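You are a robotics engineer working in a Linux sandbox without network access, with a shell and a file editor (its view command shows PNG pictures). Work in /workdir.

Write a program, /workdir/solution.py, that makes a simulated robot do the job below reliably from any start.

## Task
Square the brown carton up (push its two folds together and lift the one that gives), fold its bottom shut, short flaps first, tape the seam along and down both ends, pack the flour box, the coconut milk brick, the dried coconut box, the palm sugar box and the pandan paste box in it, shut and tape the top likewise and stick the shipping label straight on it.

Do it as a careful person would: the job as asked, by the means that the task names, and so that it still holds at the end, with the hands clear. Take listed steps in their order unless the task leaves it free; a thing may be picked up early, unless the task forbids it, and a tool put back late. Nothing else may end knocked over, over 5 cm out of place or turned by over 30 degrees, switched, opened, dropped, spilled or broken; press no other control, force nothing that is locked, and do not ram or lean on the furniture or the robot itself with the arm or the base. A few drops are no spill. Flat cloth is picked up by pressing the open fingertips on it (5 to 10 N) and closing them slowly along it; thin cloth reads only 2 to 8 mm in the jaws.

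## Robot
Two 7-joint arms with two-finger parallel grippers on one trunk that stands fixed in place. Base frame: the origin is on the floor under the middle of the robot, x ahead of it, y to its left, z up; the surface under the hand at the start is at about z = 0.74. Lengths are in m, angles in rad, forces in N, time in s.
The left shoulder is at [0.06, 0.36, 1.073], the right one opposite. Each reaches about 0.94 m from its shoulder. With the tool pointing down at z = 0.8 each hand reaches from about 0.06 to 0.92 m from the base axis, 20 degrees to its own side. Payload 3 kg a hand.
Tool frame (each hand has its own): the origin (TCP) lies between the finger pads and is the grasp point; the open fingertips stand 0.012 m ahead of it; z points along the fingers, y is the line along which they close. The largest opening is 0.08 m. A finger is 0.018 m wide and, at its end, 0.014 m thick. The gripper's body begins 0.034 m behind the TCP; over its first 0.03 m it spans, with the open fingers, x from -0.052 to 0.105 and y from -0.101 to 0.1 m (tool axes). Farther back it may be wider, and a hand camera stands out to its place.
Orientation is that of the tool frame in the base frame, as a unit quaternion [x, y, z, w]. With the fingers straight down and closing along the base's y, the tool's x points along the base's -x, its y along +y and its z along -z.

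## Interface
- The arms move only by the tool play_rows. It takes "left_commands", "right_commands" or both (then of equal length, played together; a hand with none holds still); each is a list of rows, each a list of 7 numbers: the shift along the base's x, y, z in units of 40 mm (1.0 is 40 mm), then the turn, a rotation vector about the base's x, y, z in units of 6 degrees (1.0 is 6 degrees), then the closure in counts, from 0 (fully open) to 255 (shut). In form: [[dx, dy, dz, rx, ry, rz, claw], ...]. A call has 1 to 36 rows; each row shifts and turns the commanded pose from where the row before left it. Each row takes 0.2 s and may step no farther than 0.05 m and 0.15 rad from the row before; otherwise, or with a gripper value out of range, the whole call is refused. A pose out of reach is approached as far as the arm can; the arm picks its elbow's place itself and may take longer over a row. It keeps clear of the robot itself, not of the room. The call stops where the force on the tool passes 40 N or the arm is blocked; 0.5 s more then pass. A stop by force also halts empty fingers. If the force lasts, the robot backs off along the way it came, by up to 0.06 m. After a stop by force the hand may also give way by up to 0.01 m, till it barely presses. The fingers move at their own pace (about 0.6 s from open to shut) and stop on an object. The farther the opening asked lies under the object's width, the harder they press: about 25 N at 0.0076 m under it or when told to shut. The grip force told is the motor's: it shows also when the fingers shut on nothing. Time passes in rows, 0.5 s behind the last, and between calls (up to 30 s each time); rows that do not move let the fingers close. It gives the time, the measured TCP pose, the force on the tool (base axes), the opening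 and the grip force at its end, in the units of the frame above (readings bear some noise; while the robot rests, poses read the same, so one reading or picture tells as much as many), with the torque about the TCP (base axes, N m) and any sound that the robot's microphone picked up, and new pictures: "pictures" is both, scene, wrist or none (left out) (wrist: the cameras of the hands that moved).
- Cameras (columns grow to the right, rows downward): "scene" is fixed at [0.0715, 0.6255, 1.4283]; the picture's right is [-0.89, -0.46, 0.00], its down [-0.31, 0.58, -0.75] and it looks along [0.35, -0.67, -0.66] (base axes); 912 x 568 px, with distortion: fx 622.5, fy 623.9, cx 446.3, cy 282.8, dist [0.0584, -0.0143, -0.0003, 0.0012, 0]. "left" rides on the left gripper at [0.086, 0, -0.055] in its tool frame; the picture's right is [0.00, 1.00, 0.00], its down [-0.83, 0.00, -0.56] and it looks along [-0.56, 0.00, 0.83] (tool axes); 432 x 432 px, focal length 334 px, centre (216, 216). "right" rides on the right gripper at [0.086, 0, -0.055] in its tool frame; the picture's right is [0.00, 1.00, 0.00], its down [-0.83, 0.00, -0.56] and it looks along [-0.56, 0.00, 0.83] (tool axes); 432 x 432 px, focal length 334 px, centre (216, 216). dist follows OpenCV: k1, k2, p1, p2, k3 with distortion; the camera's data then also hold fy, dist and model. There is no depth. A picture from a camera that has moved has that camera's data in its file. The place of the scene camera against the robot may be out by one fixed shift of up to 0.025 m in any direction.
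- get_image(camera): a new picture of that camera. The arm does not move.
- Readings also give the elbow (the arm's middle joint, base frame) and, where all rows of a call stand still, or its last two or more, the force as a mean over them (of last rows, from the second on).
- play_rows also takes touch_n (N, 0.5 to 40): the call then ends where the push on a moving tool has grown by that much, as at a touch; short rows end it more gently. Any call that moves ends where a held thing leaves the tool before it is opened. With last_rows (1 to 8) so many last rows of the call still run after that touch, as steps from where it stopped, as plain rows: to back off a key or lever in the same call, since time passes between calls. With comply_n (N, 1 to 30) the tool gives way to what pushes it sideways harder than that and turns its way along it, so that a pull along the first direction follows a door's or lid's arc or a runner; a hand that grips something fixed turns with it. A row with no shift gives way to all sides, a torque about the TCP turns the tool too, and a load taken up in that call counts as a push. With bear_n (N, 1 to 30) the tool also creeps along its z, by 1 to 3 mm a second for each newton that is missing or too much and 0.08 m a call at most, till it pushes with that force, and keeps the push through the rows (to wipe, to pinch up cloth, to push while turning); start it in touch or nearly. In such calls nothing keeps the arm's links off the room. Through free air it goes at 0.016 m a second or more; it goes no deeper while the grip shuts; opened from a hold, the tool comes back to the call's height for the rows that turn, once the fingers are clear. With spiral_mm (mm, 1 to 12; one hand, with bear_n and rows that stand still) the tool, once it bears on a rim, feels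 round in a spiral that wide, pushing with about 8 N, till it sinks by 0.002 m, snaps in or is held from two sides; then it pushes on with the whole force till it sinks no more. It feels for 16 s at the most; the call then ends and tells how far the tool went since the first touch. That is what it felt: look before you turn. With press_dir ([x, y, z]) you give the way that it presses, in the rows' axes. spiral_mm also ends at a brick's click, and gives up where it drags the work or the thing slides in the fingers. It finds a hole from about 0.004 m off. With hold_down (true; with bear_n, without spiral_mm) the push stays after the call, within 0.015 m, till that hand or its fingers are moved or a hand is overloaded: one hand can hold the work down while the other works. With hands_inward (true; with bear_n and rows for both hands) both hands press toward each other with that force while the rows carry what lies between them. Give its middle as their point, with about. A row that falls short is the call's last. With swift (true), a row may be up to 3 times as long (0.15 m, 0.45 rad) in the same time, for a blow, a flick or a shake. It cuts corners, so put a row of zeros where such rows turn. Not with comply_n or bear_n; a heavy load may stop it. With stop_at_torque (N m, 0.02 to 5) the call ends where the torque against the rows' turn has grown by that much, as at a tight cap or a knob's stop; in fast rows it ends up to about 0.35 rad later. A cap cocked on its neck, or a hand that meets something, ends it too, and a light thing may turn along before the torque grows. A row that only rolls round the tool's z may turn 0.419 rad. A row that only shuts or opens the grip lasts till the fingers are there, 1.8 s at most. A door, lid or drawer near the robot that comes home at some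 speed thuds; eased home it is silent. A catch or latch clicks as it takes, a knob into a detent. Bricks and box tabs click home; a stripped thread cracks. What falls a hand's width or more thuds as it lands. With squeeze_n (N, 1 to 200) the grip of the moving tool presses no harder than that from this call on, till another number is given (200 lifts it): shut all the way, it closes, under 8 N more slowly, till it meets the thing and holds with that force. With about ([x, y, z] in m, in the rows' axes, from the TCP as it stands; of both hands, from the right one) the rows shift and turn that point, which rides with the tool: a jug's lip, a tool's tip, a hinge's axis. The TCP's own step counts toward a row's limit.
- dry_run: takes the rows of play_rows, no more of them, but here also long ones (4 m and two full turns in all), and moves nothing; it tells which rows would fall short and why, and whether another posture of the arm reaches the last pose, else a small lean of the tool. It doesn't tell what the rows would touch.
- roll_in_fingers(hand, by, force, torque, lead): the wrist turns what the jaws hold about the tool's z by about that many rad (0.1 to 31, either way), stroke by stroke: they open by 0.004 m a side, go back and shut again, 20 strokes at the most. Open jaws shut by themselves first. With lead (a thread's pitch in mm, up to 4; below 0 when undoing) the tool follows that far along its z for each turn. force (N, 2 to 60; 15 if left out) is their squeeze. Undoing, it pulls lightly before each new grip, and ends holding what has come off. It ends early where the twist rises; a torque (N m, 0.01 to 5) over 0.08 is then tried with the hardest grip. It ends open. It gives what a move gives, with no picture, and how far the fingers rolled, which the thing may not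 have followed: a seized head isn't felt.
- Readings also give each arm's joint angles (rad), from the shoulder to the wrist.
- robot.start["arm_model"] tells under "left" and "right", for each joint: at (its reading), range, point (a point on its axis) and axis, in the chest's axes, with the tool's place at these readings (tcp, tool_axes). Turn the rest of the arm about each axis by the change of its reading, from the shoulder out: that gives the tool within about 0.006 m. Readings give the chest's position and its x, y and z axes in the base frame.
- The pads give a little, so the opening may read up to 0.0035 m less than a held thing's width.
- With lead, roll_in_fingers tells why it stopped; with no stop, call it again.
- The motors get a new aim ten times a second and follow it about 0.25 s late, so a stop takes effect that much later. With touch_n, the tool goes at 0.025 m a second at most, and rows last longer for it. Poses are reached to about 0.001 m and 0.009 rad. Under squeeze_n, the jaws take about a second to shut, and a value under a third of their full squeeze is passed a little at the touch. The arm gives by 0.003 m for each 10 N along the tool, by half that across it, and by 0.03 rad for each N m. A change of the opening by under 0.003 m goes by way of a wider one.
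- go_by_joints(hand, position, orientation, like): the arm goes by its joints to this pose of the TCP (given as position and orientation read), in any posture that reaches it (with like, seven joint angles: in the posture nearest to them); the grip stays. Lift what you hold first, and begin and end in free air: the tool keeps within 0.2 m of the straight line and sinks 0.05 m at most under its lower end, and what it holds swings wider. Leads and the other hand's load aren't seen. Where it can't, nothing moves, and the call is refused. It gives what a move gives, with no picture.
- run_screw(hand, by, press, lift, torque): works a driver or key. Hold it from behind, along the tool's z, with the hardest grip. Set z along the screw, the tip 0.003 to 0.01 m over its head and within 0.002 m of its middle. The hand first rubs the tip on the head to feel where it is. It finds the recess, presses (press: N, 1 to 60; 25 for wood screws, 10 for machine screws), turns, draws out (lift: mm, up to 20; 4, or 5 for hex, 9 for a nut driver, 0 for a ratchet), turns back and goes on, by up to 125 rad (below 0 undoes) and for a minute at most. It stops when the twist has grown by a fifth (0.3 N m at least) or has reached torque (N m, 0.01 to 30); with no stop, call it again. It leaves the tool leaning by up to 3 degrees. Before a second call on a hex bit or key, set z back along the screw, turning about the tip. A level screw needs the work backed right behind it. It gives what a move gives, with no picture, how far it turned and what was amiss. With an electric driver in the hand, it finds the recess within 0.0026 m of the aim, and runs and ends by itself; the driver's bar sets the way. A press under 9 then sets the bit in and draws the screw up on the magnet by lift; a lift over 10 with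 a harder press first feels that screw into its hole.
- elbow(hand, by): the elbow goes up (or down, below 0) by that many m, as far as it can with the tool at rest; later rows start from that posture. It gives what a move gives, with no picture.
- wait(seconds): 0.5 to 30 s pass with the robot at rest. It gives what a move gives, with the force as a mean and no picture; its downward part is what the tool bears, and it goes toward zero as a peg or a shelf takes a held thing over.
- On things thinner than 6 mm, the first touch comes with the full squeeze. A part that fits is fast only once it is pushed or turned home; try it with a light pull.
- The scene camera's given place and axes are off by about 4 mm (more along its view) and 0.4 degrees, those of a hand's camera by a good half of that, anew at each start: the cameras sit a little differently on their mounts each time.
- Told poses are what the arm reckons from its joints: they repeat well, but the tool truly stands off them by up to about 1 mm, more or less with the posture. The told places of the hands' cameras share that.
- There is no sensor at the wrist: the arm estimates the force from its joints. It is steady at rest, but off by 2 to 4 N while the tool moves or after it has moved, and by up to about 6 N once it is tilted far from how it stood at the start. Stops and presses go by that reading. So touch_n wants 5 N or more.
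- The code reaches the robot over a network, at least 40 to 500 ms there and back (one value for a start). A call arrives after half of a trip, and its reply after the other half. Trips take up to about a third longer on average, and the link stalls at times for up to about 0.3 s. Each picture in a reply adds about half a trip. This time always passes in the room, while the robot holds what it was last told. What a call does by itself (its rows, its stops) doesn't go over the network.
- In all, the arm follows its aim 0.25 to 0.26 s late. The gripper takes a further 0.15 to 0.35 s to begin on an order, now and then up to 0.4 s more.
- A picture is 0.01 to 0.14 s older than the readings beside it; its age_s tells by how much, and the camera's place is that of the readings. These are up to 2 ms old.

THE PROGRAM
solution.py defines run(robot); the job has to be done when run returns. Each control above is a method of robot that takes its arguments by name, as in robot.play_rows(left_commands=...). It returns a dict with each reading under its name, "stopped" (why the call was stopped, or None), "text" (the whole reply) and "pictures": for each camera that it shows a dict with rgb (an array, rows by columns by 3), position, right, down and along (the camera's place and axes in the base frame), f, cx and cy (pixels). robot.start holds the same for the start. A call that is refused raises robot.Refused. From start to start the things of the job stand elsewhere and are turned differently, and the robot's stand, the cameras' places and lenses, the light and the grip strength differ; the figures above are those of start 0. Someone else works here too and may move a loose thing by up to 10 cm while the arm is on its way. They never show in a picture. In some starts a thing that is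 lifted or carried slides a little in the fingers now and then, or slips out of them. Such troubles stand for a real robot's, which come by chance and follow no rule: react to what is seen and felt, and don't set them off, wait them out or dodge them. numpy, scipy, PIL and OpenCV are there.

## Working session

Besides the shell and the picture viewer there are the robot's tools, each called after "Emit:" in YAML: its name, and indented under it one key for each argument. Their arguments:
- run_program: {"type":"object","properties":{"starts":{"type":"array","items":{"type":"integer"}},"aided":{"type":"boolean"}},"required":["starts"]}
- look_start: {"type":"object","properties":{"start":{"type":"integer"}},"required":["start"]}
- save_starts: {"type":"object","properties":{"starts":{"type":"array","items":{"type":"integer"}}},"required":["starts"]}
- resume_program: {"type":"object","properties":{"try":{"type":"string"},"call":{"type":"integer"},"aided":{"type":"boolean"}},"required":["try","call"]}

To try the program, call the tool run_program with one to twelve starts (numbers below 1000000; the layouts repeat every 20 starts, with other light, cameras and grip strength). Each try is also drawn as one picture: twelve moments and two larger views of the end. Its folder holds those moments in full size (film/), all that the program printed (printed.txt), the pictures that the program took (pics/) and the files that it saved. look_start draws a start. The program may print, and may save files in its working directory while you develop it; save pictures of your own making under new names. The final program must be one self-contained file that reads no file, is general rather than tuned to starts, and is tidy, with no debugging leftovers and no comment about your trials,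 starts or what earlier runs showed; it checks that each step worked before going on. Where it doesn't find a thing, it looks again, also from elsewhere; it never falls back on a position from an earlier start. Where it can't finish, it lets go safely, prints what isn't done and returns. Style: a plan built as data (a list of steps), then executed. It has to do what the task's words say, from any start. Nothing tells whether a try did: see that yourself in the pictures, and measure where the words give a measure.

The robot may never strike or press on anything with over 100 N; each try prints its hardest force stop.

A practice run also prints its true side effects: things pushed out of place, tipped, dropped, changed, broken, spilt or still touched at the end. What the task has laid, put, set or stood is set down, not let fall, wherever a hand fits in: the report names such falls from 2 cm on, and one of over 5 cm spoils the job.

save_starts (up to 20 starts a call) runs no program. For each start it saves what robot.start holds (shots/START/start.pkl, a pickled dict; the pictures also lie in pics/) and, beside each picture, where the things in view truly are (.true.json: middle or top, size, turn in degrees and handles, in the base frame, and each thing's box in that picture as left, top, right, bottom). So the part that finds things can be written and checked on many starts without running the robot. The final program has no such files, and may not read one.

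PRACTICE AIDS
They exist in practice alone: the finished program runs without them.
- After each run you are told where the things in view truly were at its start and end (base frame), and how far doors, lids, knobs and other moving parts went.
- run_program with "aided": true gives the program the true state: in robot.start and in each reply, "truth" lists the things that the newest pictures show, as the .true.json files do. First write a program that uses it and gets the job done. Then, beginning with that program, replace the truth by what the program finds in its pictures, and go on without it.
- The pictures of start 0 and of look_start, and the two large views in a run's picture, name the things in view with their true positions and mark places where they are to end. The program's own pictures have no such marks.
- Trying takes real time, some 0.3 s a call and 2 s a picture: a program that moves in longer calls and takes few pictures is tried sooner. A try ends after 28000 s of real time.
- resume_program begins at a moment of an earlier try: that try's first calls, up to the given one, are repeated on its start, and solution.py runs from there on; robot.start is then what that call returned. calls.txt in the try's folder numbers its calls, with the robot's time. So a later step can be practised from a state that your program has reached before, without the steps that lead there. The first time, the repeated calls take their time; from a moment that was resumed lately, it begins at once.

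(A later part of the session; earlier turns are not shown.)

```bash
cd /workdir && cat src/core.py src/dev.py src/consts.py
```

```text
import contextlib
import math

import cv2
import numpy as np
from scipy.spatial.transform import Rotation as Rot

cv2.setNumThreads(1)
A = np.array
UP = A([0., 0., 1.])
HANDS = ('left', 'right')
DOWN = A([[-1., 0., 0.], [0., 1., 0.], [0., 0., -1.]])
TIP = 0.012                                   # fingertips ahead of the TCP
CAM_AT = A([0.086, 0., -0.055])               # hand camera in the tool frame
CAM_AXES = np.column_stack([[0, 1, 0], [-0.828, 0, -0.5607], [-0.5607, 0, 0.828]])


class Trouble(Exception):
    """A step did not work out."""


class Slipped(Trouble):
    """A held thing left the fingers."""


def sd(deg):
    return np.sin(np.radians(deg))


def cd(deg):
    return np.cos(np.radians(deg))


def unit(v):
    v = A(v, float)
    return v / np.linalg.norm(v)


def turn(axis, deg):
    return Rot.from_rotvec(unit(axis) * math.radians(deg)).as_matrix()


def heading(deg):
    return A([cd(deg), sd(deg), 0.])


def bearing(v):
    return math.degrees(math.atan2(v[1], v[0]))


def wrap(deg, period=360.):
    return (deg + period / 2) % period - period / 2


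def angle_between(R0, R1):
    return math.degrees(Rot.from_matrix(R1 @ R0.T).magnitude())


def tool(z, camera):
    """Tool orientation with the fingers along z and the camera on the given side."""
    z = unit(z)
    x = unit(A(camera, float) - z * (A(camera, float) @ z))
    return np.column_stack([x, np.cross(z, x), z])


def view_pose(eye, target, right=(0, 1, 0)):
    """Tool pose that puts the hand's camera at eye, looking at target."""
    along = unit(A(target) - A(eye))
    r = unit(A(right, float) - along * (A(right, float) @ along))
    R = Rot.from_matrix(np.column_stack([r, np.cross(along, r), along]) @ CAM_AXES.T).as_matrix()
    return A(eye) - R @ CAM_AT, R


def claw(opening):
    return int(round(np.clip(255 * (1 - opening / 0.08), 0, 255)))


class Arms:
    """Moves to absolute poses on top of play_rows; keeps the commanded pose of each hand."""

    def __init__(self, robot):
        self.robot = robot
        self.last = robot.start
        self.sounds = ''
        self.p, self.R, self.c = {}, {}, {}
        for h in HANDS:
            self.sync(h)
            self.c[h] = 255 if self.last[h + '_finger_force'] > 3 else claw(self.width(h))

    def call(self, control, **arguments):
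        watchdog()
        reply = getattr(self.robot, control)(**arguments)
        self.last = {**self.last, **reply}
        self.sounds += ' '.join(line for line in reply['text'].split('\n') if line.startswith('heard'))
        return reply

    def pos(self, h):
        return A(self.last[h + '_position'], float)

    def rot(self, h):
        return Rot.from_quat(self.last[h + '_orientation']).as_matrix()

    def force(self, h):
        return A(self.last[h + '_ft_force'], float)

    def width(self, h):
        return self.last[h + '_gripper_width']

    def joints(self, h):
        return A(self.last[h + '_joint angles'], float)

    def sync(self, h):
        self.p[h], self.R[h] = self.pos(h), self.rot(h)

    def _interpolate(self, paths, step, spin):
        """Poses and closures row by row; a waypoint is (position, orientation[, closure]), None for no change."""
        now = {h: (self.p[h], self.R[h], self.c[h]) for h in paths}
        rows = []
        for k in range(max(map(len, paths.values()))):
            legs, n = {}, 1
            for h, path in paths.items():
                p0, R0, c0 = now[h]
                w = path[min(k, len(path) - 1)]
                p = p0 if w[0] is None else A(w[0], float)
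                R = R0 if w[1] is None else w[1]
                c = w[2] if len(w) > 2 else c0
                rv = Rot.from_matrix(R @ R0.T).as_rotvec()
                n = max(n, math.ceil(np.linalg.norm(p - p0) / step - 1e-6), math.ceil(np.linalg.norm(rv) / spin - 1e-6))
                legs[h], now[h] = (p0, p - p0, R0, rv, c), (p, R, c)
            for i in range(1, n + 1):
                rows.append({h: (p0 + d * i / n, Rot.from_rotvec(rv * i / n).as_matrix() @ R0, c)
                             for h, (p0, d, R0, rv, c) in legs.items()})
        return rows

    def _commands(self, rows):
        out = {}
        for h in rows[0]:
            p0, R0, out[h + '_commands'] = self.p[h], self.R[h], []
            for row in rows:
                p, R, c = row[h]
                rv = Rot.from_matrix(R @ R0.T).as_rotvec()
                out[h + '_commands'].append([*map(float, (p - p0) / 0.04), *map(float, np.degrees(rv) / 6), int(c)])
                p0, R0 = p, R
        return out

    def path(self, left=None, right=None, step=0.04, spin=0.12, hold=0, pictures=None, roughly=False, **options):
        """Follows the waypoints. True if a touch that was asked for ended the move; any other stop is trouble."""
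        paths = {h: v for h, v in (('left', left), ('right', right)) if v is not None}
        rows = self._interpolate(paths, step, spin)
        rows += rows[-1:] * hold
        for first in range(0, len(rows), 36):
            chunk = rows[first:first + 36]
            final = first + 36 >= len(rows)
            extra = {'pictures': pictures} if pictures and final else {}
            reply = self.call('play_rows', **self._commands(chunk), **extra, **options)
            why = reply['stopped']
            for h in paths:
                self.p[h], self.R[h], self.c[h] = chunk[-1][h]
            if why:
                note('STOPPED', why)
                touched, slipped = 'as was asked' in why, 'left the tool' in why
                for h in paths if touched or slipped else HANDS:
                    self.sync(h)
                if touched:
                    return True
                raise (Slipped if slipped else Trouble)(why)
            for h in paths:
                if f'{h} hand out of reach' in reply['text']:
                    note('SHORT', [l[:160] for l in reply['text'].split('\n') if 'short' in l])
                    missed = np.linalg.norm(self.pos(h) - self.p[h]) > 0.009 or angle_between(self.rot(h), self.R[h]) > 1.6
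                    self.sync(h)
                    if missed and roughly:
                        return False
                    if missed:
                        raise Trouble(f'the {h} hand cannot get there')
        return False

    def go(self, h, p=None, R=None, c=None, **kw):
        return self.path(**{h: [(p, R) if c is None else (p, R, c)]}, **kw)

    def by(self, h, d, **kw):
        return self.go(h, self.p[h] + A(d), **kw)

    def grip(self, h, c, **kw):
        return self.go(h, None, None, c, **kw)

    def jump(self, h, p, R, like):
        """Goes by the joints, to the posture nearest to the given one."""
        self.call('go_by_joints', hand=h, position=[*map(float, p)], orientation=[*map(float, Rot.from_matrix(R).as_quat())], like=list(like))
        self.sync(h)

    def raise_elbow(self, h):
        self.call('elbow', hand=h, by=0.2)

    def wait(self, seconds):
        self.call('wait', seconds=seconds)

    def picture(self, camera):
        return self.call('get_image', camera=camera)['pictures'][camera]
import time, pickle, os, re, traceback, io
_log = open('log.txt', 'w')
def note(*a):
    print(*a, file=_log); _log.flush()
f3 = lambda v, n=0: " ".join(f"{x:.{n}f}" for x in v)
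_t0 = time.time(); _calls = [0]; LIMIT = [1500, 3000]; LAST = 99; STATE = None; STEP = [0]; _snaps = [0]; _heard = ['']; KNOWN = {}; TRUST = 1
def watchdog():
    _calls[0] += 1
    if _calls[0] > LIMIT[0] or time.time() - _t0 > LIMIT[1]:
        note('WATCHDOG', _calls, time.time() - _t0); os._exit(3)
def show(b, tag='', hands=HANDS):
    o = f"  [{tag}] #{_calls[0]}"
    for h in hands:
        lo, hi = A([-2.862,-1.728,-2.862,.105,-2.862,-.576,-3.648]), A([2.862,1.728,2.862,3.037,2.862,3.124,2.077]); q = b.joints(h); m = np.minimum(q - lo, hi - q)
        o += f" |{h[0].upper()} {f3(b.pos(h)*1000)} F {f3(b.force(h),0)} w{b.width(h)*1000:.0f}" + (f" j{m.argmin()+1}:{m.min():.2f}" if m.min() < .15 else '')
    if b.sounds != _heard[0]: o += ' ' + ' '.join(re.findall(r'snap|rip|thud|click|crack', b.sounds[len(_heard[0]):] if b.sounds.startswith(_heard[0]) else b.sounds))
    _heard[0] = b.sounds
    note(o)
def T(b, name):
    l = [t for t in b.last.get('truth', []) if t['name'] == name]
    return l[0] if l else None
def true_carton(b):
    side = {'front': (0, 0.0868), 'back': (0, -0.0868), 'left': (-0.1218, 0), 'right': (0.1218, 0)}
    X, Y, o = [], [], ''
    for t in sorted(b.last.get('truth', []), key=lambda t: t['name'][::-1]):
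        w = t['name'].split()
        if w[:2] != ['brown', 'carton'] or w[-1] == 'inside': continue
        if len(w) == 2: X.append([*side['front'], 0]); Y.append(t['centre']); continue
        if w[2] not in side: continue
        if w[3] == 'wall': X.append([*side[w[2]], 0]); Y.append(t['centre'])
        else:
            X.append([*side[w[2]], (0.051 if w[2] in ('front', 'back') else 0.047) * (1 if w[3] == 'top' else -1)]); Y.append(t['pivot'])
        if 'now' in t and abs(t['now']) > 1.5 and abs(t['now'] - 90) > 1.5 or w[3] == 'wall' and w[2] == 'right': o += f" {w[2][0]}{w[3][0].upper()}={t.get('now', 0):.0f}"
    X, Y = A(X), A(Y)
    if b.roll == 0 and b.shear < 90:
        t = T(b, 'brown carton')
        return (A([*t['centre'][:2], TABLE, t['yaw']]) if t else None), o
    if len(X) < 3 or np.linalg.matrix_rank(X - X.mean(0), 0.02) < 2: return None, o
    R = Rot.align_vectors(Y - Y.mean(0), X - X.mean(0))[0].as_matrix(); c = Y.mean(0) - R @ X.mean(0); res = np.abs(X@R.T+c-Y).max()
    return (A([*c[:2], TABLE, wrap(bearing(R[:,0]) + 90, 180) - 90]) if res < .006 else None), f"z {c[2]*1000-740:.0f} up {R[2,2]:.2f} res {res*1000:.0f}{o}"
def vouch(b, name, place, score, tol):
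    o, true = '', None
    if name == 'carton': true, o = true_carton(b)
    else:
        t = T(b, {'gun': 'red tape gun', 'label': 'shipping label'}.get(name, name))
        if t:
            true = A([*(t['handles'][0] if name == 'gun' else t['centre'])[:2], place[2], t['yaw'] + 90 * (name == 'label')]); o = f"z {t['centre'][2]*1000-740:.0f}"
    line = f"   {name[:9]} {score:.2f} @ {f3(place[:2]*1000)} {place[3]:.0f}"
    if true is not None:
        e = place - true; e[3] = wrap(e[3], 180 if name in BOXES else 360); bad = np.linalg.norm(e[:2]) > tol or abs(e[3]) > tol * 600
        line += f" err {f3(e[:2]*1000,1)} {e[3]:.1f}" + (' !!' if bad else '')
        if bad and TRUST == 0: place = true
    note(line, o, f'(s{_snaps[0]})')
    return place
def vouch_gun(b, grip, grasp):
    t = T(b, 'red tape gun')
    if t: note('   gun in hand', f3((A(t['handles'][0]) - b.pos('right')) @ b.rot('right') @ grasp.T * 1000 + grip * 1000, 1), f3((A(t['centre']) - b.pos('right')) @ b.rot('right') @ grasp.T * 1000 + grip * 1000, 1))
def state(b):
    return {k: v for k, v in vars(b).items() if k not in ('robot', 'last', 'sounds')}
def snap(b, h, view):
    _snaps[0] += 1; p = dict(b.last['pictures'][h]); p['rgb'] = cv2.imencode('.png', np.ascontiguousarray(p['rgb']))[1]
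    pickle.dump(dict(p, truth=b.last.get('truth'), state=state(b), step=STEP[0], hands={k: (b.pos(k), b.rot(k), b.width(k)) for k in HANDS}), open(f's{_snaps[0]:03d}_{STEP[0]:02d}{h[0]}.pkl', 'wb'))
def spy(b, target, u, far):
    keep = b.p['right'], b.R['right']
    b.go('right', *view_pose(target + u * 0.2 + UP * 0.13 - far * 0.06, target, -far), 0, roughly=True); b.view('right')
    note('   label', T(b, 'shipping label')); b.go('right', *keep)
def begin(b, number, title):
    STEP[0] = number; note(f"{number} {title} #{_calls[0]} t={b.last['clock']:.0f} real={time.time()-_t0:.0f}")
    pickle.dump((number, _calls[0], state(b)), open(f'state{number:02d}.pk', 'wb'))
def restore(b):
    if STATE is None: return 0
    number, _calls[0], s = pickle.loads(STATE); vars(b).update(s)
    return number
def failed(b, trouble):
    note('TROUBLE', [f'{f.name}:{f.lineno}' for f in traceback.extract_tb(trouble.__traceback__)[1:]], str(trouble)[:200]); show(b, 'trouble')
def fl(b):
    o = ''
    for t in sorted(b.last.get('truth', []), key=lambda t: t['name']):
        w = t['name'].split()
        if w[:2] == ['brown', 'carton'] and 'now' in t and (w[3] == ('top' if b.roll > 0 else 'bottom') or w[2:4] == ['right', 'wall']): o += f" {w[2][0]}{w[3][0].upper()}={t['now']:.1f}"
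    c, _ = true_carton(b); note('        ', f3(c[:2] * 1000) + f' {c[3]:.1f}' if c is not None else '', _.split(' res')[0], o)
def load(b, run, step):
    vars(b).update(pickle.load(open(f'/workdir/runs/{run}/state{step:02d}.pk', 'rb'))[2])
    for h in HANDS: b.sync(h); b.c[h] = 255 if b.last[h + '_finger_force'] > 3 else claw(b.width(h))
def dry(b, left=None, right=None):
    paths = {h: v for h, v in (('left', left), ('right', right)) if v is not None}
    rows = b._interpolate(paths, 9, 9)
    try: return b.call('dry_run', **b._commands(rows))['text']
    except b.robot.Refused as e: return 'REFUSED ' + str(e)
def brief(text):
    out = ''
    for h, rows, why, by in re.findall(r'(left|right) hand would fall short: row ([\d, ]+) \(row \d+: ([^;]*); short by ([\d.]+) m', text):
        out += f" {h[0].upper()}{rows.replace(' ', '')}:{'meet' if 'meet' in why else why[:8]}{float(by)*1000:.0f}"
    return out or (' ok' if 'REFUSED' not in text else text[:100])


TABLE = 0.74
LENGTH, WIDTH, BOARD = 0.24, 0.17, 0.0035     # carton: hinge to hinge, and its board
FLAP = 0.086
RIM = 0.051                                   # hinges of the long flaps from the carton's middle
SHORT_RIM = 0.047                             # hinges of the short flaps
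STAND = {0: 0.0883, -90: 0.136, 90: 0.0535}   # its middle over the table: on its side, bottom up, top up
BOXES = {'flour box': (0.12, 0.055, 0.04), 'coconut milk brick': (0.08, 0.05, 0.036), 'dried coconut box': (0.10, 0.055, 0.038),
         'palm sugar box': (0.07, 0.052, 0.034), 'pandan paste box': (0.085, 0.034, 0.034)}
LABEL, FEEDER = (0.114, 0.076), (0.118, 0.12, 0.075)
FEEDER_BEHIND = 0.0255                        # the feeder's middle from the label's
GUN_LEVEL = 0.029                             # the gun's middle plane over the table
ROLL, ROLLER = A([0.129, 0.025, 0.]), A([0.235, -0.034, 0.])   # from the handle's middle: x to the head, z up as it lies
ROLL_RADIUS, ROLLER_RADIUS = 0.055, 0.012
```

```bash
cd /workdir && cat src/bench.py src/plan.py
```

```text
SIDES = (('left', -1), ('right', 1))
PARKED = {'left': A([0.40, 0.33, 1.08]), 'right': A([0.42, -0.42, 1.08])}
SHOULDER = {'left': A([0.06, 0.36, 1.073]), 'right': A([0.06, -0.36, 1.073])}
EASY_POSTURE = (0, -0.4, 0, 2.5, 0, 1.0, 0)
HANDY = A([0.48, -0.10])                      # where both arms work on the carton with most ease
LEAST_SCORE = {'carton': 0.15, 'gun': 0.9, 'label': 0.8, **dict.fromkeys(BOXES, 0.62)}
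LEAFLET_SLOPE = 63


def require(condition, complaint):
    if not condition:
        raise Trouble(complaint)


def hand_hull(pose, opening):
    """Points on the outside of a hand at this pose."""
    points = [(x, y * (opening / 2 + out), z) for x in (-0.009, 0.009) for y in (-1, 1) for out, z in ((0, TIP), (0.014, TIP), (0.026, -0.025))]
    points += [(x * (0.032 if abs(y) < 0.06 else 0.02), y, z) for x in (-1, 1) for y in np.linspace(-0.102, 0.102, 9) for z in (-0.037, -0.11)]
    points += [(-0.052, y, z) for y in (-0.018, 0.018) for z in (-0.05, -0.088)]
    points += [(x, y, z) for x in (0.08, 0.11) for y in (-0.013, 0.013) for z in (-0.055, -0.085)]
    points += ring((0, 0, -0.15), 0.05, 8) + ring((0, 0, -0.21), 0.06, 8)
    return pose[0] + A(points) @ pose[1].T


def wrist_hull(h, pose):
    """Points on the underside of the wrist's housing, which lies toward the shoulder and stands out to the arm's right."""
    p, z, points = pose[0], pose[1][:, 2], []
    for swivel in (-20, 0, 20):
        inward = turn(z, swivel) @ tool(z, SHOULDER[h] - p)[:, 0]
        points += [p - z * 0.207 + inward * 0.088 + np.cross(inward, z) * aside + (z * cd(a) + inward * sd(a)) * 0.056
                   for aside in (-0.05, 0, 0.045, 0.09, 0.13) for a in (-45, 0, 45)]
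    return A(points)


def distance(points, place, middle, length, width, height):
    """How far each set of points keeps from a block that stands at place; below zero inside it."""
    beyond = np.abs((points - place[:3]) @ turn(UP, place[3]) - [*middle, 0]) - [length / 2, width / 2, height]
    return (np.linalg.norm(np.maximum(beyond, 0), axis=-1) + np.minimum(beyond.max(-1), 0)).min(-1)


def wrist_yaw(R):
    """How far a hand is turned about the vertical, counted through the middle of the wrist's range."""
    x, y, z, w = Rot.from_matrix(R @ DOWN.T).as_quat()
    return wrap(2 * math.degrees(math.atan2(z, w)) - 35) + 35


class Bench(Arms):
    """What is known of the things on the table, how to look at them and how to get about between them."""

    def __init__(self, robot):
        super().__init__(robot)
        self.offsets = {h: [] for h in HANDS}
        self.places, self.sizes = {}, dict(BOXES)     # a place is (x, y, z, yaw)
        self.front, self.back = 0.25, 0.67            # the table's edge and the leaflet's foot, until they are seen
        self.roll, self.rolled_from, self.shear, self.flaps = 0, 0, 2, [[0, 0], [0, 0]]
        self.packed, self.held, self.troubled = [], None, False

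    def carton(self):
        """Its middle, the direction along it to the right and the direction across it, away from the robot."""
        x, y, _, yaw = self.places['carton']
        return A([x, y, TABLE + STAND[self.roll]]), heading(yaw), heading(yaw + 90)

    def carton_top(self):
        if self.roll == 0:
            return TABLE + 2 * BOARD + WIDTH * sd(self.shear)
        return TABLE + STAND[self.roll] + RIM + BOARD + FLAP * cd(self.flaps[self.roll > 0][1])

    def blocks(self, without=()):
        """The things in the way as (place, middle, length, width, height)."""
        parts = {'label': [((FEEDER_BEHIND, 0), *FEEDER), ((0, 0), *LABEL, FEEDER[2])],
                 'gun': [((0, 0), 0.13, 0.024, 0.042), (ROLL[:2], 0.105, 0.105, 0.058), ((0.21, -0.005), 0.08, 0.085, 0.058)],
                 'carton': [((0, 0), LENGTH + 2 * BOARD, WIDTH + 2 * BOARD, self.carton_top() - TABLE)],
                 **{name: [((0, 0), *size)] for name, size in self.sizes.items() if name not in self.packed}}
        return [(self.places[name], *part) for name in parts if name not in without for part in parts[name]]

    def room(self, points, blocks):
        """The least distance of each set of points from the blocks and the leaflet."""
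        room = ((self.back - points[..., 0]) * sd(LEAFLET_SLOPE) + (points[..., 2] - TABLE) * cd(LEAFLET_SLOPE)).min(-1)
        for block in blocks:
            room = np.minimum(room, distance(points, *block))
        return room

    def room_by_carton(self, points, spots, yaw):
        """The same for the carton alone, as it would stand at each of these spots."""
        size = LENGTH + 2 * BOARD, WIDTH + 2 * BOARD, self.carton_top() - TABLE
        return A([distance(points, A([*spot[:2], TABLE, yaw]), (0, 0), *size) for spot in spots])

    def route(self, h, p, R, closure=None):
        """Waypoints to a pose through the free air over the carton and short of the shelf."""
        height = self.carton_top() + (0.08 if self.held else 0.055)

        def climb(q, R):
            x = min(q[0], self.back - 0.07 + min(-0.05, 0.25 * R[0, 2]))
            return [A([q[0], q[1], max(q[2], 0.91)]), A([x, q[1], max(q[2], 0.98)]), A([x, q[1], max(q[2], height, 0.98)])]

        closure = self.c[h] if closure is None else closure
        if np.linalg.norm(p - self.p[h]) < 0.06 and angle_between(R, self.R[h]) < 45:
            return [(p, R, closure)] * 4
        up, down = climb(self.p[h], self.R[h]), climb(p, R)[::-1]
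        midway = turn(UP, (wrist_yaw(self.R[h]) + wrist_yaw(R)) / 2) @ DOWN
        return [*((q, None) for q in up), ((up[-1] + down[0]) / 2, midway, closure), *((q, R) for q in down), (p, R)]

    def travel(self, closure=None, roughly=False, **poses):
        self.path(**{h: self.route(h, *pose, closure) for h, pose in poses.items()}, step=0.048, spin=0.145, hold=1, roughly=roughly)

    def ease(self):
        """Untwists an arm whose joints have wandered toward their ends."""
        for h in HANDS:
            if not self.held and (np.abs(self.joints(h)[[0, 2, 4]]) > [1.7, 1.3, 1.6]).any():
                self.travel(0, True, **{h: (PARKED[h], DOWN)})
                self.jump(h, PARKED[h], DOWN, EASY_POSTURE)
                note('   eased', h)  #dev

    def view(self, h):
        view = View(self.picture(h), self.offsets[h], self.width(h) > 0.079)
        snap(self, h, view)  #dev
        return view

    def look(self, **poses):
        self.travel(0, True, **poses)
        return [self.view(h) for h in poses]

    def shape(self, name):
        if name in BOXES:
            return box_shape(name, self.sizes[name])
        return carton_shape(self.roll, self.shear, self.flaps) if name == 'carton' else gun_shape() if name == 'gun' else label_shape()

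    def overview(self, left, right):
        """Both cameras over the table, each given as (eye, x of the spot that it looks at)."""
        return self.look(**{h: view_pose(eye, [x, eye[1], TABLE]) for h, (eye, x) in (('left', left), ('right', right))})

    def search(self, names, aside=0., views=()):
        """Looks over the whole table for these things; aside moves the viewpoints."""
        x = self.front + 0.16
        views = [*views, *self.overview(([x + 0.02, 0.12 + aside, 1.15], x + 0.2), ([x - 0.02, -0.45 + aside, 1.18], x + 0.1))]
        if len(views) < 4:
            views += self.overview(([x - 0.1, 0.22 + aside, 1.22], x + 0.06), ([x - 0.08, -0.16 + aside, 1.25], x + 0.1))
        for name in names:
            swing = 90 if name in BOXES else 70
            found = [fit([view], self.shape(name), [x + 0.07, view.eye[1], TABLE, 0], 0.26, swing, 0.009) for view in views]
            self.places[name], score = max(found, key=lambda f: f[1])
            self.places[name] = vouch(self, name, self.places[name], score, 0.02)  #dev

    def survey(self):
        """Finds the table's edge, the flat carton and everything that is needed."""
        for aside in (0, 0.06, -0.06):
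            poses = {'left': view_pose([0.33, 0.20 + aside, 1.22], [0.52, 0.18 + aside, TABLE]),
                     'right': view_pose([0.33, -0.14 + aside, 1.25], [0.50, -0.12 + aside, TABLE])}
            self.path(**{h: [(*pose, 0)] for h, pose in poses.items()}, hold=2, roughly=True)
            views = [self.view(h) for h in HANDS]
            self.places['carton'], score = fit(views, self.shape('carton'), [0.48, -0.03, TABLE, -90], 0.17, 30, 0.008)
            self.places['carton'] = vouch(self, 'carton', self.places['carton'], score, 0.02)  #dev
            if score > LEAST_SCORE['carton']:
                break
        require(score > LEAST_SCORE['carton'], 'the carton is not to be seen')
        x, y = self.places['carton'][:2]
        self.front = table_edge(views[:1], (x - 0.26, x - 0.08), (y + 0.16, 0.45), -1)
        self.back = table_edge(views[1:], (self.front + 0.39, self.front + 0.47), (-0.22, -0.02), 1)
        note('front', round(self.front, 3), 'back', round(self.back, 3))  #dev
        self.search([*BOXES, 'gun', 'label'], views=views)
        self.gun_home = self.places['gun']

    def find(self, name, close_view):
        """Looks at a thing from close by, following it until it is where the last look had it."""
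        for attempt in range(6):
            expected = self.places[name]
            h, pose = close_view(expected)
            views = self.look(**{h: pose})
            place, score = fit(views, self.shape(name), expected, 0.12, 90 if name in BOXES else 45, 0.006)
            if name in BOXES and score < 0.9:
                place, score = self.match_tipped(name, views, place, score)
            place = vouch(self, name, place, score, 0.005)  #dev
            if score < LEAST_SCORE[name]:
                self.search([name], (0, 0.07, -0.07)[attempt % 3])
                continue
            self.places[name] = place
            if np.linalg.norm(place[:2] - expected[:2]) < 0.025 and abs(wrap(place[3] - expected[3], 180)) < 25:
                return place
        raise Trouble(f'the {name} is not to be seen')

    def match_tipped(self, name, views, place, score):
        """The best match of a box that may have come to lie on another face."""
        length, width, height = BOXES[name]
        best = score + 0.1
        for size in {(length, width, height), (length, height, width), (width, height, length)} - {self.sizes[name]}:
            other, other_score = fit(views, box_shape(name, size), self.places[name], 0.12, 90, 0.006)
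            note('      tipped?', size, round(other_score, 2))  #dev
            if other_score > best:
                place, score, best, self.sizes[name] = other, other_score, other_score, size
        return place, score

    def match_carton(self, views):
        shape, expected = self.shape('carton'), self.places['carton']
        place, score = max(fit(views, shape, expected, 0.02, 6, 0.004), fit(views, shape, expected, 0.11, 25, 0.008), key=lambda f: f[1])
        place = vouch(self, 'carton', place, score, 0.003)  #dev
        require(score > LEAST_SCORE['carton'], 'the carton is not to be seen')
        self.places['carton'] = place
        return np.linalg.norm(place[:2] - expected[:2])

    def measure_carton(self, rolls=()):
        """Both hands look at the carton from over its ends; rolls: the faces that it may stand on, where that is in doubt."""
        for _ in range(3):
            c, u, _ = self.carton()
            over = A([*c[:2], min(self.carton_top() + 0.245, 1.14)])
            views = self.look(**{h: (over + s * u * 0.135, tool(-UP, s * u)) for h, s in SIDES})
            if rolls:
                self.roll = max(rolls, key=lambda roll: fit(views, carton_shape(roll, 90, self.flaps), self.places['carton'], 0.11, 25, 0.008)[1])
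            if self.match_carton(views) < 0.04:
                break
        return views


PLAN = [
    ('find everything', 'survey', ()),
    ('push the folds together', 'push_folds_together', ()),
    ('set the carton square', 'set_square', ()),
    ('turn it bottom up', 'move_carton', (-90, -90, ONTO_TOP, BOTTOM_UP, 0.40)),
    ('fold the short bottom flaps', 'fold_short_flaps', (30,)),
    ('fold the long bottom flaps', 'fold_long_flaps', ()),
    ('swing it round for the gun', 'swing_for_gun', (BOTTOM_UP, 0.41)),
    ('tape the bottom', 'tape', ()),
    ('put the gun back', 'put_gun_back', ()),
    ('swing it back', 'move_carton', (-90, -90, BOTTOM_UP, ONTO_SIDE, 0.40)),
    ('turn it on its side', 'move_carton', (-90, 0, ONTO_SIDE, ONTO_BOTTOM, 0.40)),
    ('turn it top up', 'move_carton', (-90, 90, ONTO_BOTTOM, TOP_UP, 0.44)),
    ('set it clear of the boxes', 'make_room', ('flour box',)),
    ('pack the flour box', 'pack', ('flour box', 7, -1, None)),
    ('pack the coconut milk brick', 'pack', ('coconut milk brick', 8, 1, None)),
    ('pack the dried coconut box', 'pack', ('dried coconut box', 8, 0, None)),
    ('pack the palm sugar box', 'pack', ('palm sugar box', 8, 1, 'coconut milk brick')),
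    ('pack the pandan paste box', 'pack', ('pandan paste box', 4, 0, 'dried coconut box')),
    ('set it within easy reach', 'move_carton', (-90, 90, TOP_UP, TOP_UP, 0.44)),
    ('fold the short top flaps', 'fold_short_flaps', (26,)),
    ('fold the long top flaps', 'fold_long_flaps', ()),
    ('swing it round for the gun', 'swing_for_gun', (TOP_UP, 0.43)),
    ('tape the top', 'tape', ()),
    ('put the gun back', 'put_gun_back', ()),
    ('stick the label on', 'stick_label', ()),
    ('take the hands away', 'park', ()),
]
ATTEMPTS = 3


def run(robot):
    worker = Labeller(robot)
    first = restore(worker)  #dev
    for number, (title, skill, arguments) in enumerate(PLAN):
        if number < first or number > LAST: continue  #dev
        begin(worker, number, title)  #dev
        for attempt in range(ATTEMPTS):
            worker.troubled = attempt > 0
            try:
                worker.ease()
                getattr(worker, skill)(*arguments)
                break
            except (Trouble, robot.Refused) as trouble:
                failed(worker, trouble)  #dev
                print(f'{title}: {trouble}'.split(';')[0])
                worker.recover(isinstance(trouble, Slipped))
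        else:
            return  #dev
            print('Not done: ' + '; '.join(step[0] for step in PLAN[number:]))
            return
    begin(worker, 99, 'end')  #dev
```

```bash
cd /workdir && cat src/carton.py
```

```text
SQUARING_SHIFT = 0.085                        # the carton slides this far to the right as it rises, away from the boxes
RESTING = (60, 50)                            # where folded short and long flaps spring back to
CLAMP_OPENING, CLAMP_FORCE = 0.03, 12
# Holds of the carton: how far the hands are spun about its length at the start and at the end, and the spot that they press on.
ONTO_TOP, ONTO_SIDE, ONTO_BOTTOM = ((0, -90), (-0.014, 0.02)), ((-90, 0), (-0.022, 0.02)), ((-90, 0), (0.033, 0.06))
BOTTOM_UP, TOP_UP = ((-25, -25), (-0.014, 0)), ((-25, -25), (0.028, 0))


def left_stop(c, u, a):
    """The left hand as a stop behind the lower left fold, while the end walls stand at a degrees."""
    lean, high = np.interp(a, [85, 106], [8, 17]), np.interp(a, [80, 106], [0, 0.011])
    R, heel = tool(u * sd(lean) - UP * cd(lean), -u), A([-0.009, 0, TIP])
    body = [R @ ([-0.052, 0, z] - heel) for z in (-0.05, -0.088)]
    along = min(0, *((q[2] + high) * cd(a) / sd(a) - q @ u for q in body))
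    return c + u * (along - LENGTH / 2 - 0.004) + UP * (high + 0.004) - R @ heel, R


def vee(c, u, a, out=0., lift=0., gap=0.034):
    """The right hand with the upper right fold between its fingertips."""
    slope, mid = max(a / 2, 40), u * cd(a / 2) + UP * sd(a / 2)
    wall, axis = u * cd(a) + UP * sd(a), u * cd(slope) + UP * sd(slope)
    fold = c + u * LENGTH / 2 + UP * BOARD + wall * WIDTH + mid * BOARD / sd(a / 2)
    tips = fold - (u * cd(a - slope) + wall * cd(slope)) * gap / 2 / sd(a)
    return tips + axis * (TIP + out) + UP * lift, tool(-axis, np.cross(u, UP)), claw(gap)


def clamp(centre, yaw, roll, spin, grip, gap, lean=45):
    """Both hands against the end walls; grip: the spot on them, toward the top and toward the wall that was uppermost."""
    u = heading(yaw)
    at = centre + turn(u, roll) @ (heading(yaw + 90) * grip[0] + UP * grip[1])
    return {h: (at + s * u * (LENGTH / 2 + BOARD + 0.0143 + gap), turn(u, spin) @ tool(-s * u * sd(lean) - UP * cd(lean), s * u),
                claw(CLAMP_OPENING)) for h, s in SIDES}


def flap_push(rim, u, side, angle, clear=0.):
    """Shut fingers on a long flap (side -1 near, +1 far) that stands at this angle."""
    w = np.cross(UP, u) * side
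    azimuth, lean = (np.interp(angle, [0, 60], [-78, -50]), 40) if side > 0 else (-70, 25)
    ahead = turn(UP, azimuth) @ -w
    R = tool(ahead * sd(lean) - UP * cd(lean), -ahead)
    up, out = UP * cd(angle) - w * sd(angle), w * cd(angle) + UP * sd(angle)
    point = rim + w * WIDTH / 2 + u * side * 0.04 + up * np.interp(angle, [20, 70, 90], [0.072, 0.042, 0.034]) + out * (BOARD + clear)
    foremost = min(R @ A([x, y, 0]) @ out for x in (-0.008, 0.008) for y in (-0.014, 0.014))
    return point - R[:, 2] * TIP - out * foremost, R, 255


class Folder(Bench):
    """Squares, turns and folds the carton."""

    def both(self, poses, **options):
        return self.path(**{h: [pose[h] for pose in poses] for h in HANDS}, **options)

    def base(self):
        c, u, _ = self.carton()
        return A([*c[:2], TABLE]), u

    def measure_shear(self, angles, reach=0.02):
        """The right camera looks into the carton's open end to see how far its end walls have risen."""
        c, u = self.base()
        target = c + u * 0.07 + UP * 0.07
        views = self.look(right=view_pose(target + np.cross(u, UP) * 0.2 + UP * 0.27, target, -u))
        found = [(*fit(views, carton_shape(0, a), self.places['carton'], reach, 5, starts=1), a) for a in angles]
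        self.places['carton'], score, self.shear = max(found, key=lambda f: f[1])
        note('   shear', self.shear, ' '.join(f'{f[1]:.2f}' for f in found))  #dev
        self.places['carton'] = vouch(self, 'carton', self.places['carton'], score, 0.004)  #dev

    def push_folds_together(self):
        """Pushes the folds together, lifts the right one and swings the end walls past upright."""
        if self.troubled:
            self.measure_shear([2, *range(10, 80, 4)], 0.06)
            if self.shear > 20:
                return
        for _ in range(3):
            c, u = self.base()
            if self.match_carton(self.look(**{h: (c + u * (0.085 + s * 0.16) + UP * 0.25, tool(-UP, s * u)) for h, s in SIDES})) < 0.03:
                break
        c, u = self.base()
        z = u * sd(8) - UP * cd(8)
        beside = {'left': c - u * (LENGTH / 2 + 0.013) + UP * 0.003, 'right': c + u * (LENGTH / 2 + WIDTH + 0.015) + UP * 0.005}

        def hands(inward, up, clearing=0.):
            return {h: (beside[h] - s * u * inward - u * clearing * (s < 0) + UP * up - z * TIP, tool(z, s * u), 110) for h, s in SIDES}

        self.both([hands(0.02, 0.1), hands(0.02, 0.03)])
        self.both([hands(0.02, 0.015), hands(0, 0.015, 0.008), hands(0, 0.012), hands(0, 0)], step=0.004, hold=1)
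        show(self, 'beside')  #dev
        require(self.by('right', -u * 0.03, step=0.002, touch_n=7), 'the folds were not where they were seen')
        fold = self.p['right'] + self.R['right'] @ A([-0.009, 0, 0.006]) - u * 0.003
        show(self, 'touch')  #dev
        self.by('right', -u * 0.005, step=0.002)
        self.by('right', UP * 0.012, step=0.003)
        self.by('right', -u * 0.012, step=0.002, hold=2)
        show(self, 'given')  #dev

        def swing(a, shift, most):
            lean = np.interp(a, [10, 60, 120], [-8, -5, 0])
            Ra = tool(-u * sd(lean) - UP * cd(lean), u)
            contact = A([-0.009, 0, np.interp(most, [75, 103], [0.006, -0.008])])
            at = fold + u * (shift + WIDTH * (cd(a) - cd(2))) + UP * WIDTH * (sd(a) - sd(2))
            return {'left': left_stop(c + u * shift, u, a), 'right': (at - Ra @ contact, Ra)}

        self.both([swing(a, np.interp(a, [61, 91], [0, SQUARING_SHIFT]), a) for a in range(13, 107, 3)], hold=1)
        show(self, 'risen')  #dev
        self.wait(20)
        self.both([swing(a, SQUARING_SHIFT, 106) for a in range(103, 38, -3)])
        self.by('right', u * 0.03 + UP * 0.07)
        self.places['carton'] = self.places['carton'] + [*(u * SQUARING_SHIFT), 0]
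        self.shear = 55
        self.measure_shear([2, 15, *range(30, 80, 4)])
        require(self.shear > 20, 'the carton has stayed flat')

    def set_square(self):
        """Takes the raised fold between the fingertips and bends the creases well past square, so that they stay."""
        c, u = self.base()

        def swing(start, end, lift, with_stop):
            angles = list(np.linspace(start, end, int(abs(end - start) / 3) + 2)[1:])
            while angles:
                try:
                    return self.path(right=[vee(c, u, a, 0, lift(a)) for a in angles],
                                     left=[left_stop(c, u, a) for a in angles] if with_stop else None)
                except Slipped:                       # the fold shifts between the fingertips, which do not grip it
                    angles = angles[1 + int(np.argmin([np.linalg.norm(vee(c, u, a)[0] - self.p['right']) for a in angles])):]

        if self.troubled:
            self.measure_shear([*range(22, 86, 4), 90], 0.06)
            c, u = self.base()
        stop, R = left_stop(c, u, self.shear)
        if np.linalg.norm(self.p['left'] - stop) > 0.04:
            self.travel(110, left=(stop - u * 0.02 + UP * 0.05, R))
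        self.path(left=[(stop, R)], right=[vee(c, u, self.shear, 0.1, 0.04), vee(c, u, self.shear, 0.05)], step=0.03)
        self.go('right', *vee(c, u, self.shear, 0.002), step=0.01)
        show(self, 'vee')  #dev
        swing(self.shear, 108, lambda a: np.interp(a, [96, 108], [0.002, 0]), True)
        show(self, '112')  #dev
        self.by('left', -u * 0.02 + UP * 0.03, step=0.01)
        self.path(left=[(self.p['left'] - u * 0.03 + UP * 0.12, None), (c - u * 0.18 + UP * 0.3 + [0.03, 0, 0], tool(-UP, -u))])
        swing(108, 133, lambda a: 0, False)
        show(self, '133')  #dev
        self.wait(30)
        swing(133, 82, lambda a: np.interp(a, [85, 105], [0.012, 0]), False)
        self.go('right', *vee(c, u, 82, 0.06, 0.012))
        self.measure_shear([*range(50, 86, 5), 90])
        require(self.shear >= 85, 'the carton does not stay square')
        self.shear = 90

    def free_spot(self, yaw, roll, hands, nearest, merit):
        """The handiest spot for the carton that leaves room for it and for hands at these poses, given about the origin."""
        deep = WIDTH + 2 * BOARD if roll else 2 * (RIM + FLAP)
        footprint = A(spread(UP * (TABLE + 0.003), LENGTH + 2 * BOARD, deep))[::2] @ turn(UP, yaw).T
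        points = np.vstack([footprint, *(hand_hull(pose, CLAMP_OPENING) for pose in hands)])
        nearest = max(nearest, self.front + 0.115)
        spots = A([(x, y, 0) for x in np.arange(nearest, max(nearest, self.front + 0.19) + 0.005, 0.01) for y in np.arange(-0.2, 0.02, 0.01)])
        room = self.room(spots[:, None] + points, self.blocks(['carton']))
        best = (2 * np.minimum(room, 0.012) + merit(spots) - 0.6 * np.sum((spots[:, :2] - HANDY) ** 2, axis=1)).argmax()
        note('   spot', f3(spots[best, :2] * 1000), 'room', round(room[best] * 1000))  #dev
        return spots[best]

    def move_carton(self, yaw, roll, hold, next_hold, nearest, merit=lambda spots: 0):
        """Clamps the carton between the hands, lifts it, turns it to this yaw and roll and sets it down on a free spot."""
        spins, grip = hold
        turning = spins[0] != spins[1]
        self.measure_carton({self.roll, self.rolled_from, roll} if self.troubled and turning else ())
        if turning and self.roll == roll:
            return
        start, from_yaw, from_roll = self.carton()[0], self.places['carton'][3], self.roll
        end = UP * (TABLE + STAND[roll] + 0.0005)
        hands = [*clamp(end, yaw, roll, spins[1], grip, 0.008).values(), *clamp(end, yaw, roll, next_hold[0][0], next_hold[1], 0.008).values()]
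        end = end + self.free_spot(yaw, roll, hands, nearest, merit)
        if not turning and np.linalg.norm(end - start) < 0.012 and abs(yaw - from_yaw) < 3:
            return
        high = TABLE + 0.185 if turning else start[2] + 0.047

        def at(k, z, gap, spun=1., lean=45):
            centre, spin = A([*(start + (end - start) * k)[:2], z]), np.interp(k, [0, 1], spins) * spun
            return clamp(centre, from_yaw + (yaw - from_yaw) * k, from_roll + (roll - from_roll) * k, spin, grip, gap, lean)

        def way_in(k, z):
            """Upright hands come down beside the carton and lean only then, under the shelf."""
            return [at(k, z + 0.16, 0.05, 0, 0), at(k, z + 0.05, 0.04, 0, 15), at(k, z + 0.04, 0.03, 0.3), at(k, z + 0.025, 0.018), at(k, z, 0.012)]

        self.both(way_in(0, start[2]))
        gap = -0.003
        for _ in range(4):
            self.both([at(0, start[2], gap)], step=0.004, hold=3)
            missing = CLAMP_FORCE - (self.force('right') - self.force('left')) @ heading(from_yaw) / 2
            if missing < 2:
                break
            gap -= min(missing * 0.0003, 0.002)
        show(self, f'clamp {gap*1000:.1f}')  #dev
        require(missing < CLAMP_FORCE / 2, 'the carton is not between the hands')
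        self.both([at(0, high, gap)], step=0.02)
        self.both([at(k, high, gap) for k in np.linspace(0, 1, 19)[1:]] + [at(1, end[2] + 0.025, gap)], step=0.02)
        show(self, 'turned')  #dev
        self.rolled_from, self.roll, self.places['carton'] = from_roll, roll, A([*end[:2], TABLE, yaw])
        self.both([at(1, end[2], gap)], step=0.004, hold=2, touch_n=12)
        show(self, 'down')  #dev
        self.path(**{h: [(self.p[h] + s * heading(yaw) * 0.01, None)] for h, s in SIDES}, step=0.002)
        self.both(way_in(1, end[2])[-2::-1], step=0.03)

    def fold_short_flaps(self, beyond):
        """Both hands fold the short flaps in from the ends, that many degrees past level, and hold them till they set."""
        self.measure_carton()
        c, u, _ = self.carton()

        def hands(inward, height, slope):
            poses = {}
            for h, s in SIDES:
                R = tool(-s * u * cd(slope) - UP * sd(slope), -UP)
                poses[h] = c + s * u * (LENGTH / 2 - inward) + UP * (SHORT_RIM + height) - R @ A([0.009, 0, TIP]), R, claw(0.03)
            return poses

        self.both([hands(-0.07, 0.13, 35), hands(-0.04, 0.07, 25), hands(-0.02, 0.05, 25)])
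        self.both([hands(0.012, 0.046, 25), hands(0.028, 0.032, 25), hands(0.028, BOARD, 25)], step=0.006)
        self.both([hands(0.028 * cd(a) + BOARD * sd(a), BOARD * cd(a) - 0.028 * sd(a), max(25, a + 3)) for a in (beyond / 2, beyond)], step=0.003)
        show(self, 'tucked')  #dev
        self.wait(15)
        self.both([hands(0.025, 0.01, 30), hands(0, 0.06, 25)], step=0.01)
        self.both([hands(-0.06, 0.14, 40)])
        self.flaps[self.roll > 0][0] = RESTING[0]

    def fold_long_flaps(self):
        """The left hand holds both short flaps down until the far flap lies on them, then folds the near one."""
        self.measure_carton()
        c, u, far = self.carton()
        rim = c + UP * RIM
        hold = rim - far * 0.05 + UP * (TIP - 0.004)
        fold = [(a, 0.) for a in range(0, 91, 10)] + [(90, -0.002)]

        def push(side, angle, clear=0.):
            return flap_push(rim, u, side, angle, clear)

        self.path(right=[(push(1, 0, 0.04)[0] + UP * 0.07 + u * 0.12, turn(UP, 60) @ DOWN, 255)],
                  left=[(hold + far * 0.015 + UP * 0.14, tool(-UP, -far), 0)], squeeze_n=200)
        self.go('left', hold + far * 0.015 + UP * 0.045, step=0.02)
        self.path(left=[(hold + far * 0.012 + UP * 0.028, None), (hold + far * 0.003 + UP * 0.015, None), (hold, None)], step=0.008, hold=1)
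        show(self, 'straddle')  #dev
        self.path(right=[(None, push(1, 0)[1]), push(1, 0, 0.04), push(1, 0, 0.015)])
        self.path(right=[push(1, *w) for w in fold], step=0.008, hold=1)
        show(self, 'far shut')  #dev
        self.path(left=[(hold + far * 0.008 + UP * 0.02, None), (hold + far * 0.008 + UP * 0.12, None)], step=0.02)
        self.path(left=[(push(-1, 0, 0.04)[0] + UP * 0.07, *push(-1, 0)[1:]), push(-1, 0, 0.015)])
        self.path(left=[push(-1, *w) for w in fold], step=0.008, hold=1)
        show(self, 'near shut')  #dev
        self.wait(20)
        self.path(**{h: [push(s, a) for a in (75, 60, 45, 35)] + [(push(s, 35, 0.03)[0] + UP * 0.06 + s * u * 0.1, None)] for h, s in SIDES}, step=0.015)
        self.flaps[self.roll > 0][1] = RESTING[1]
```

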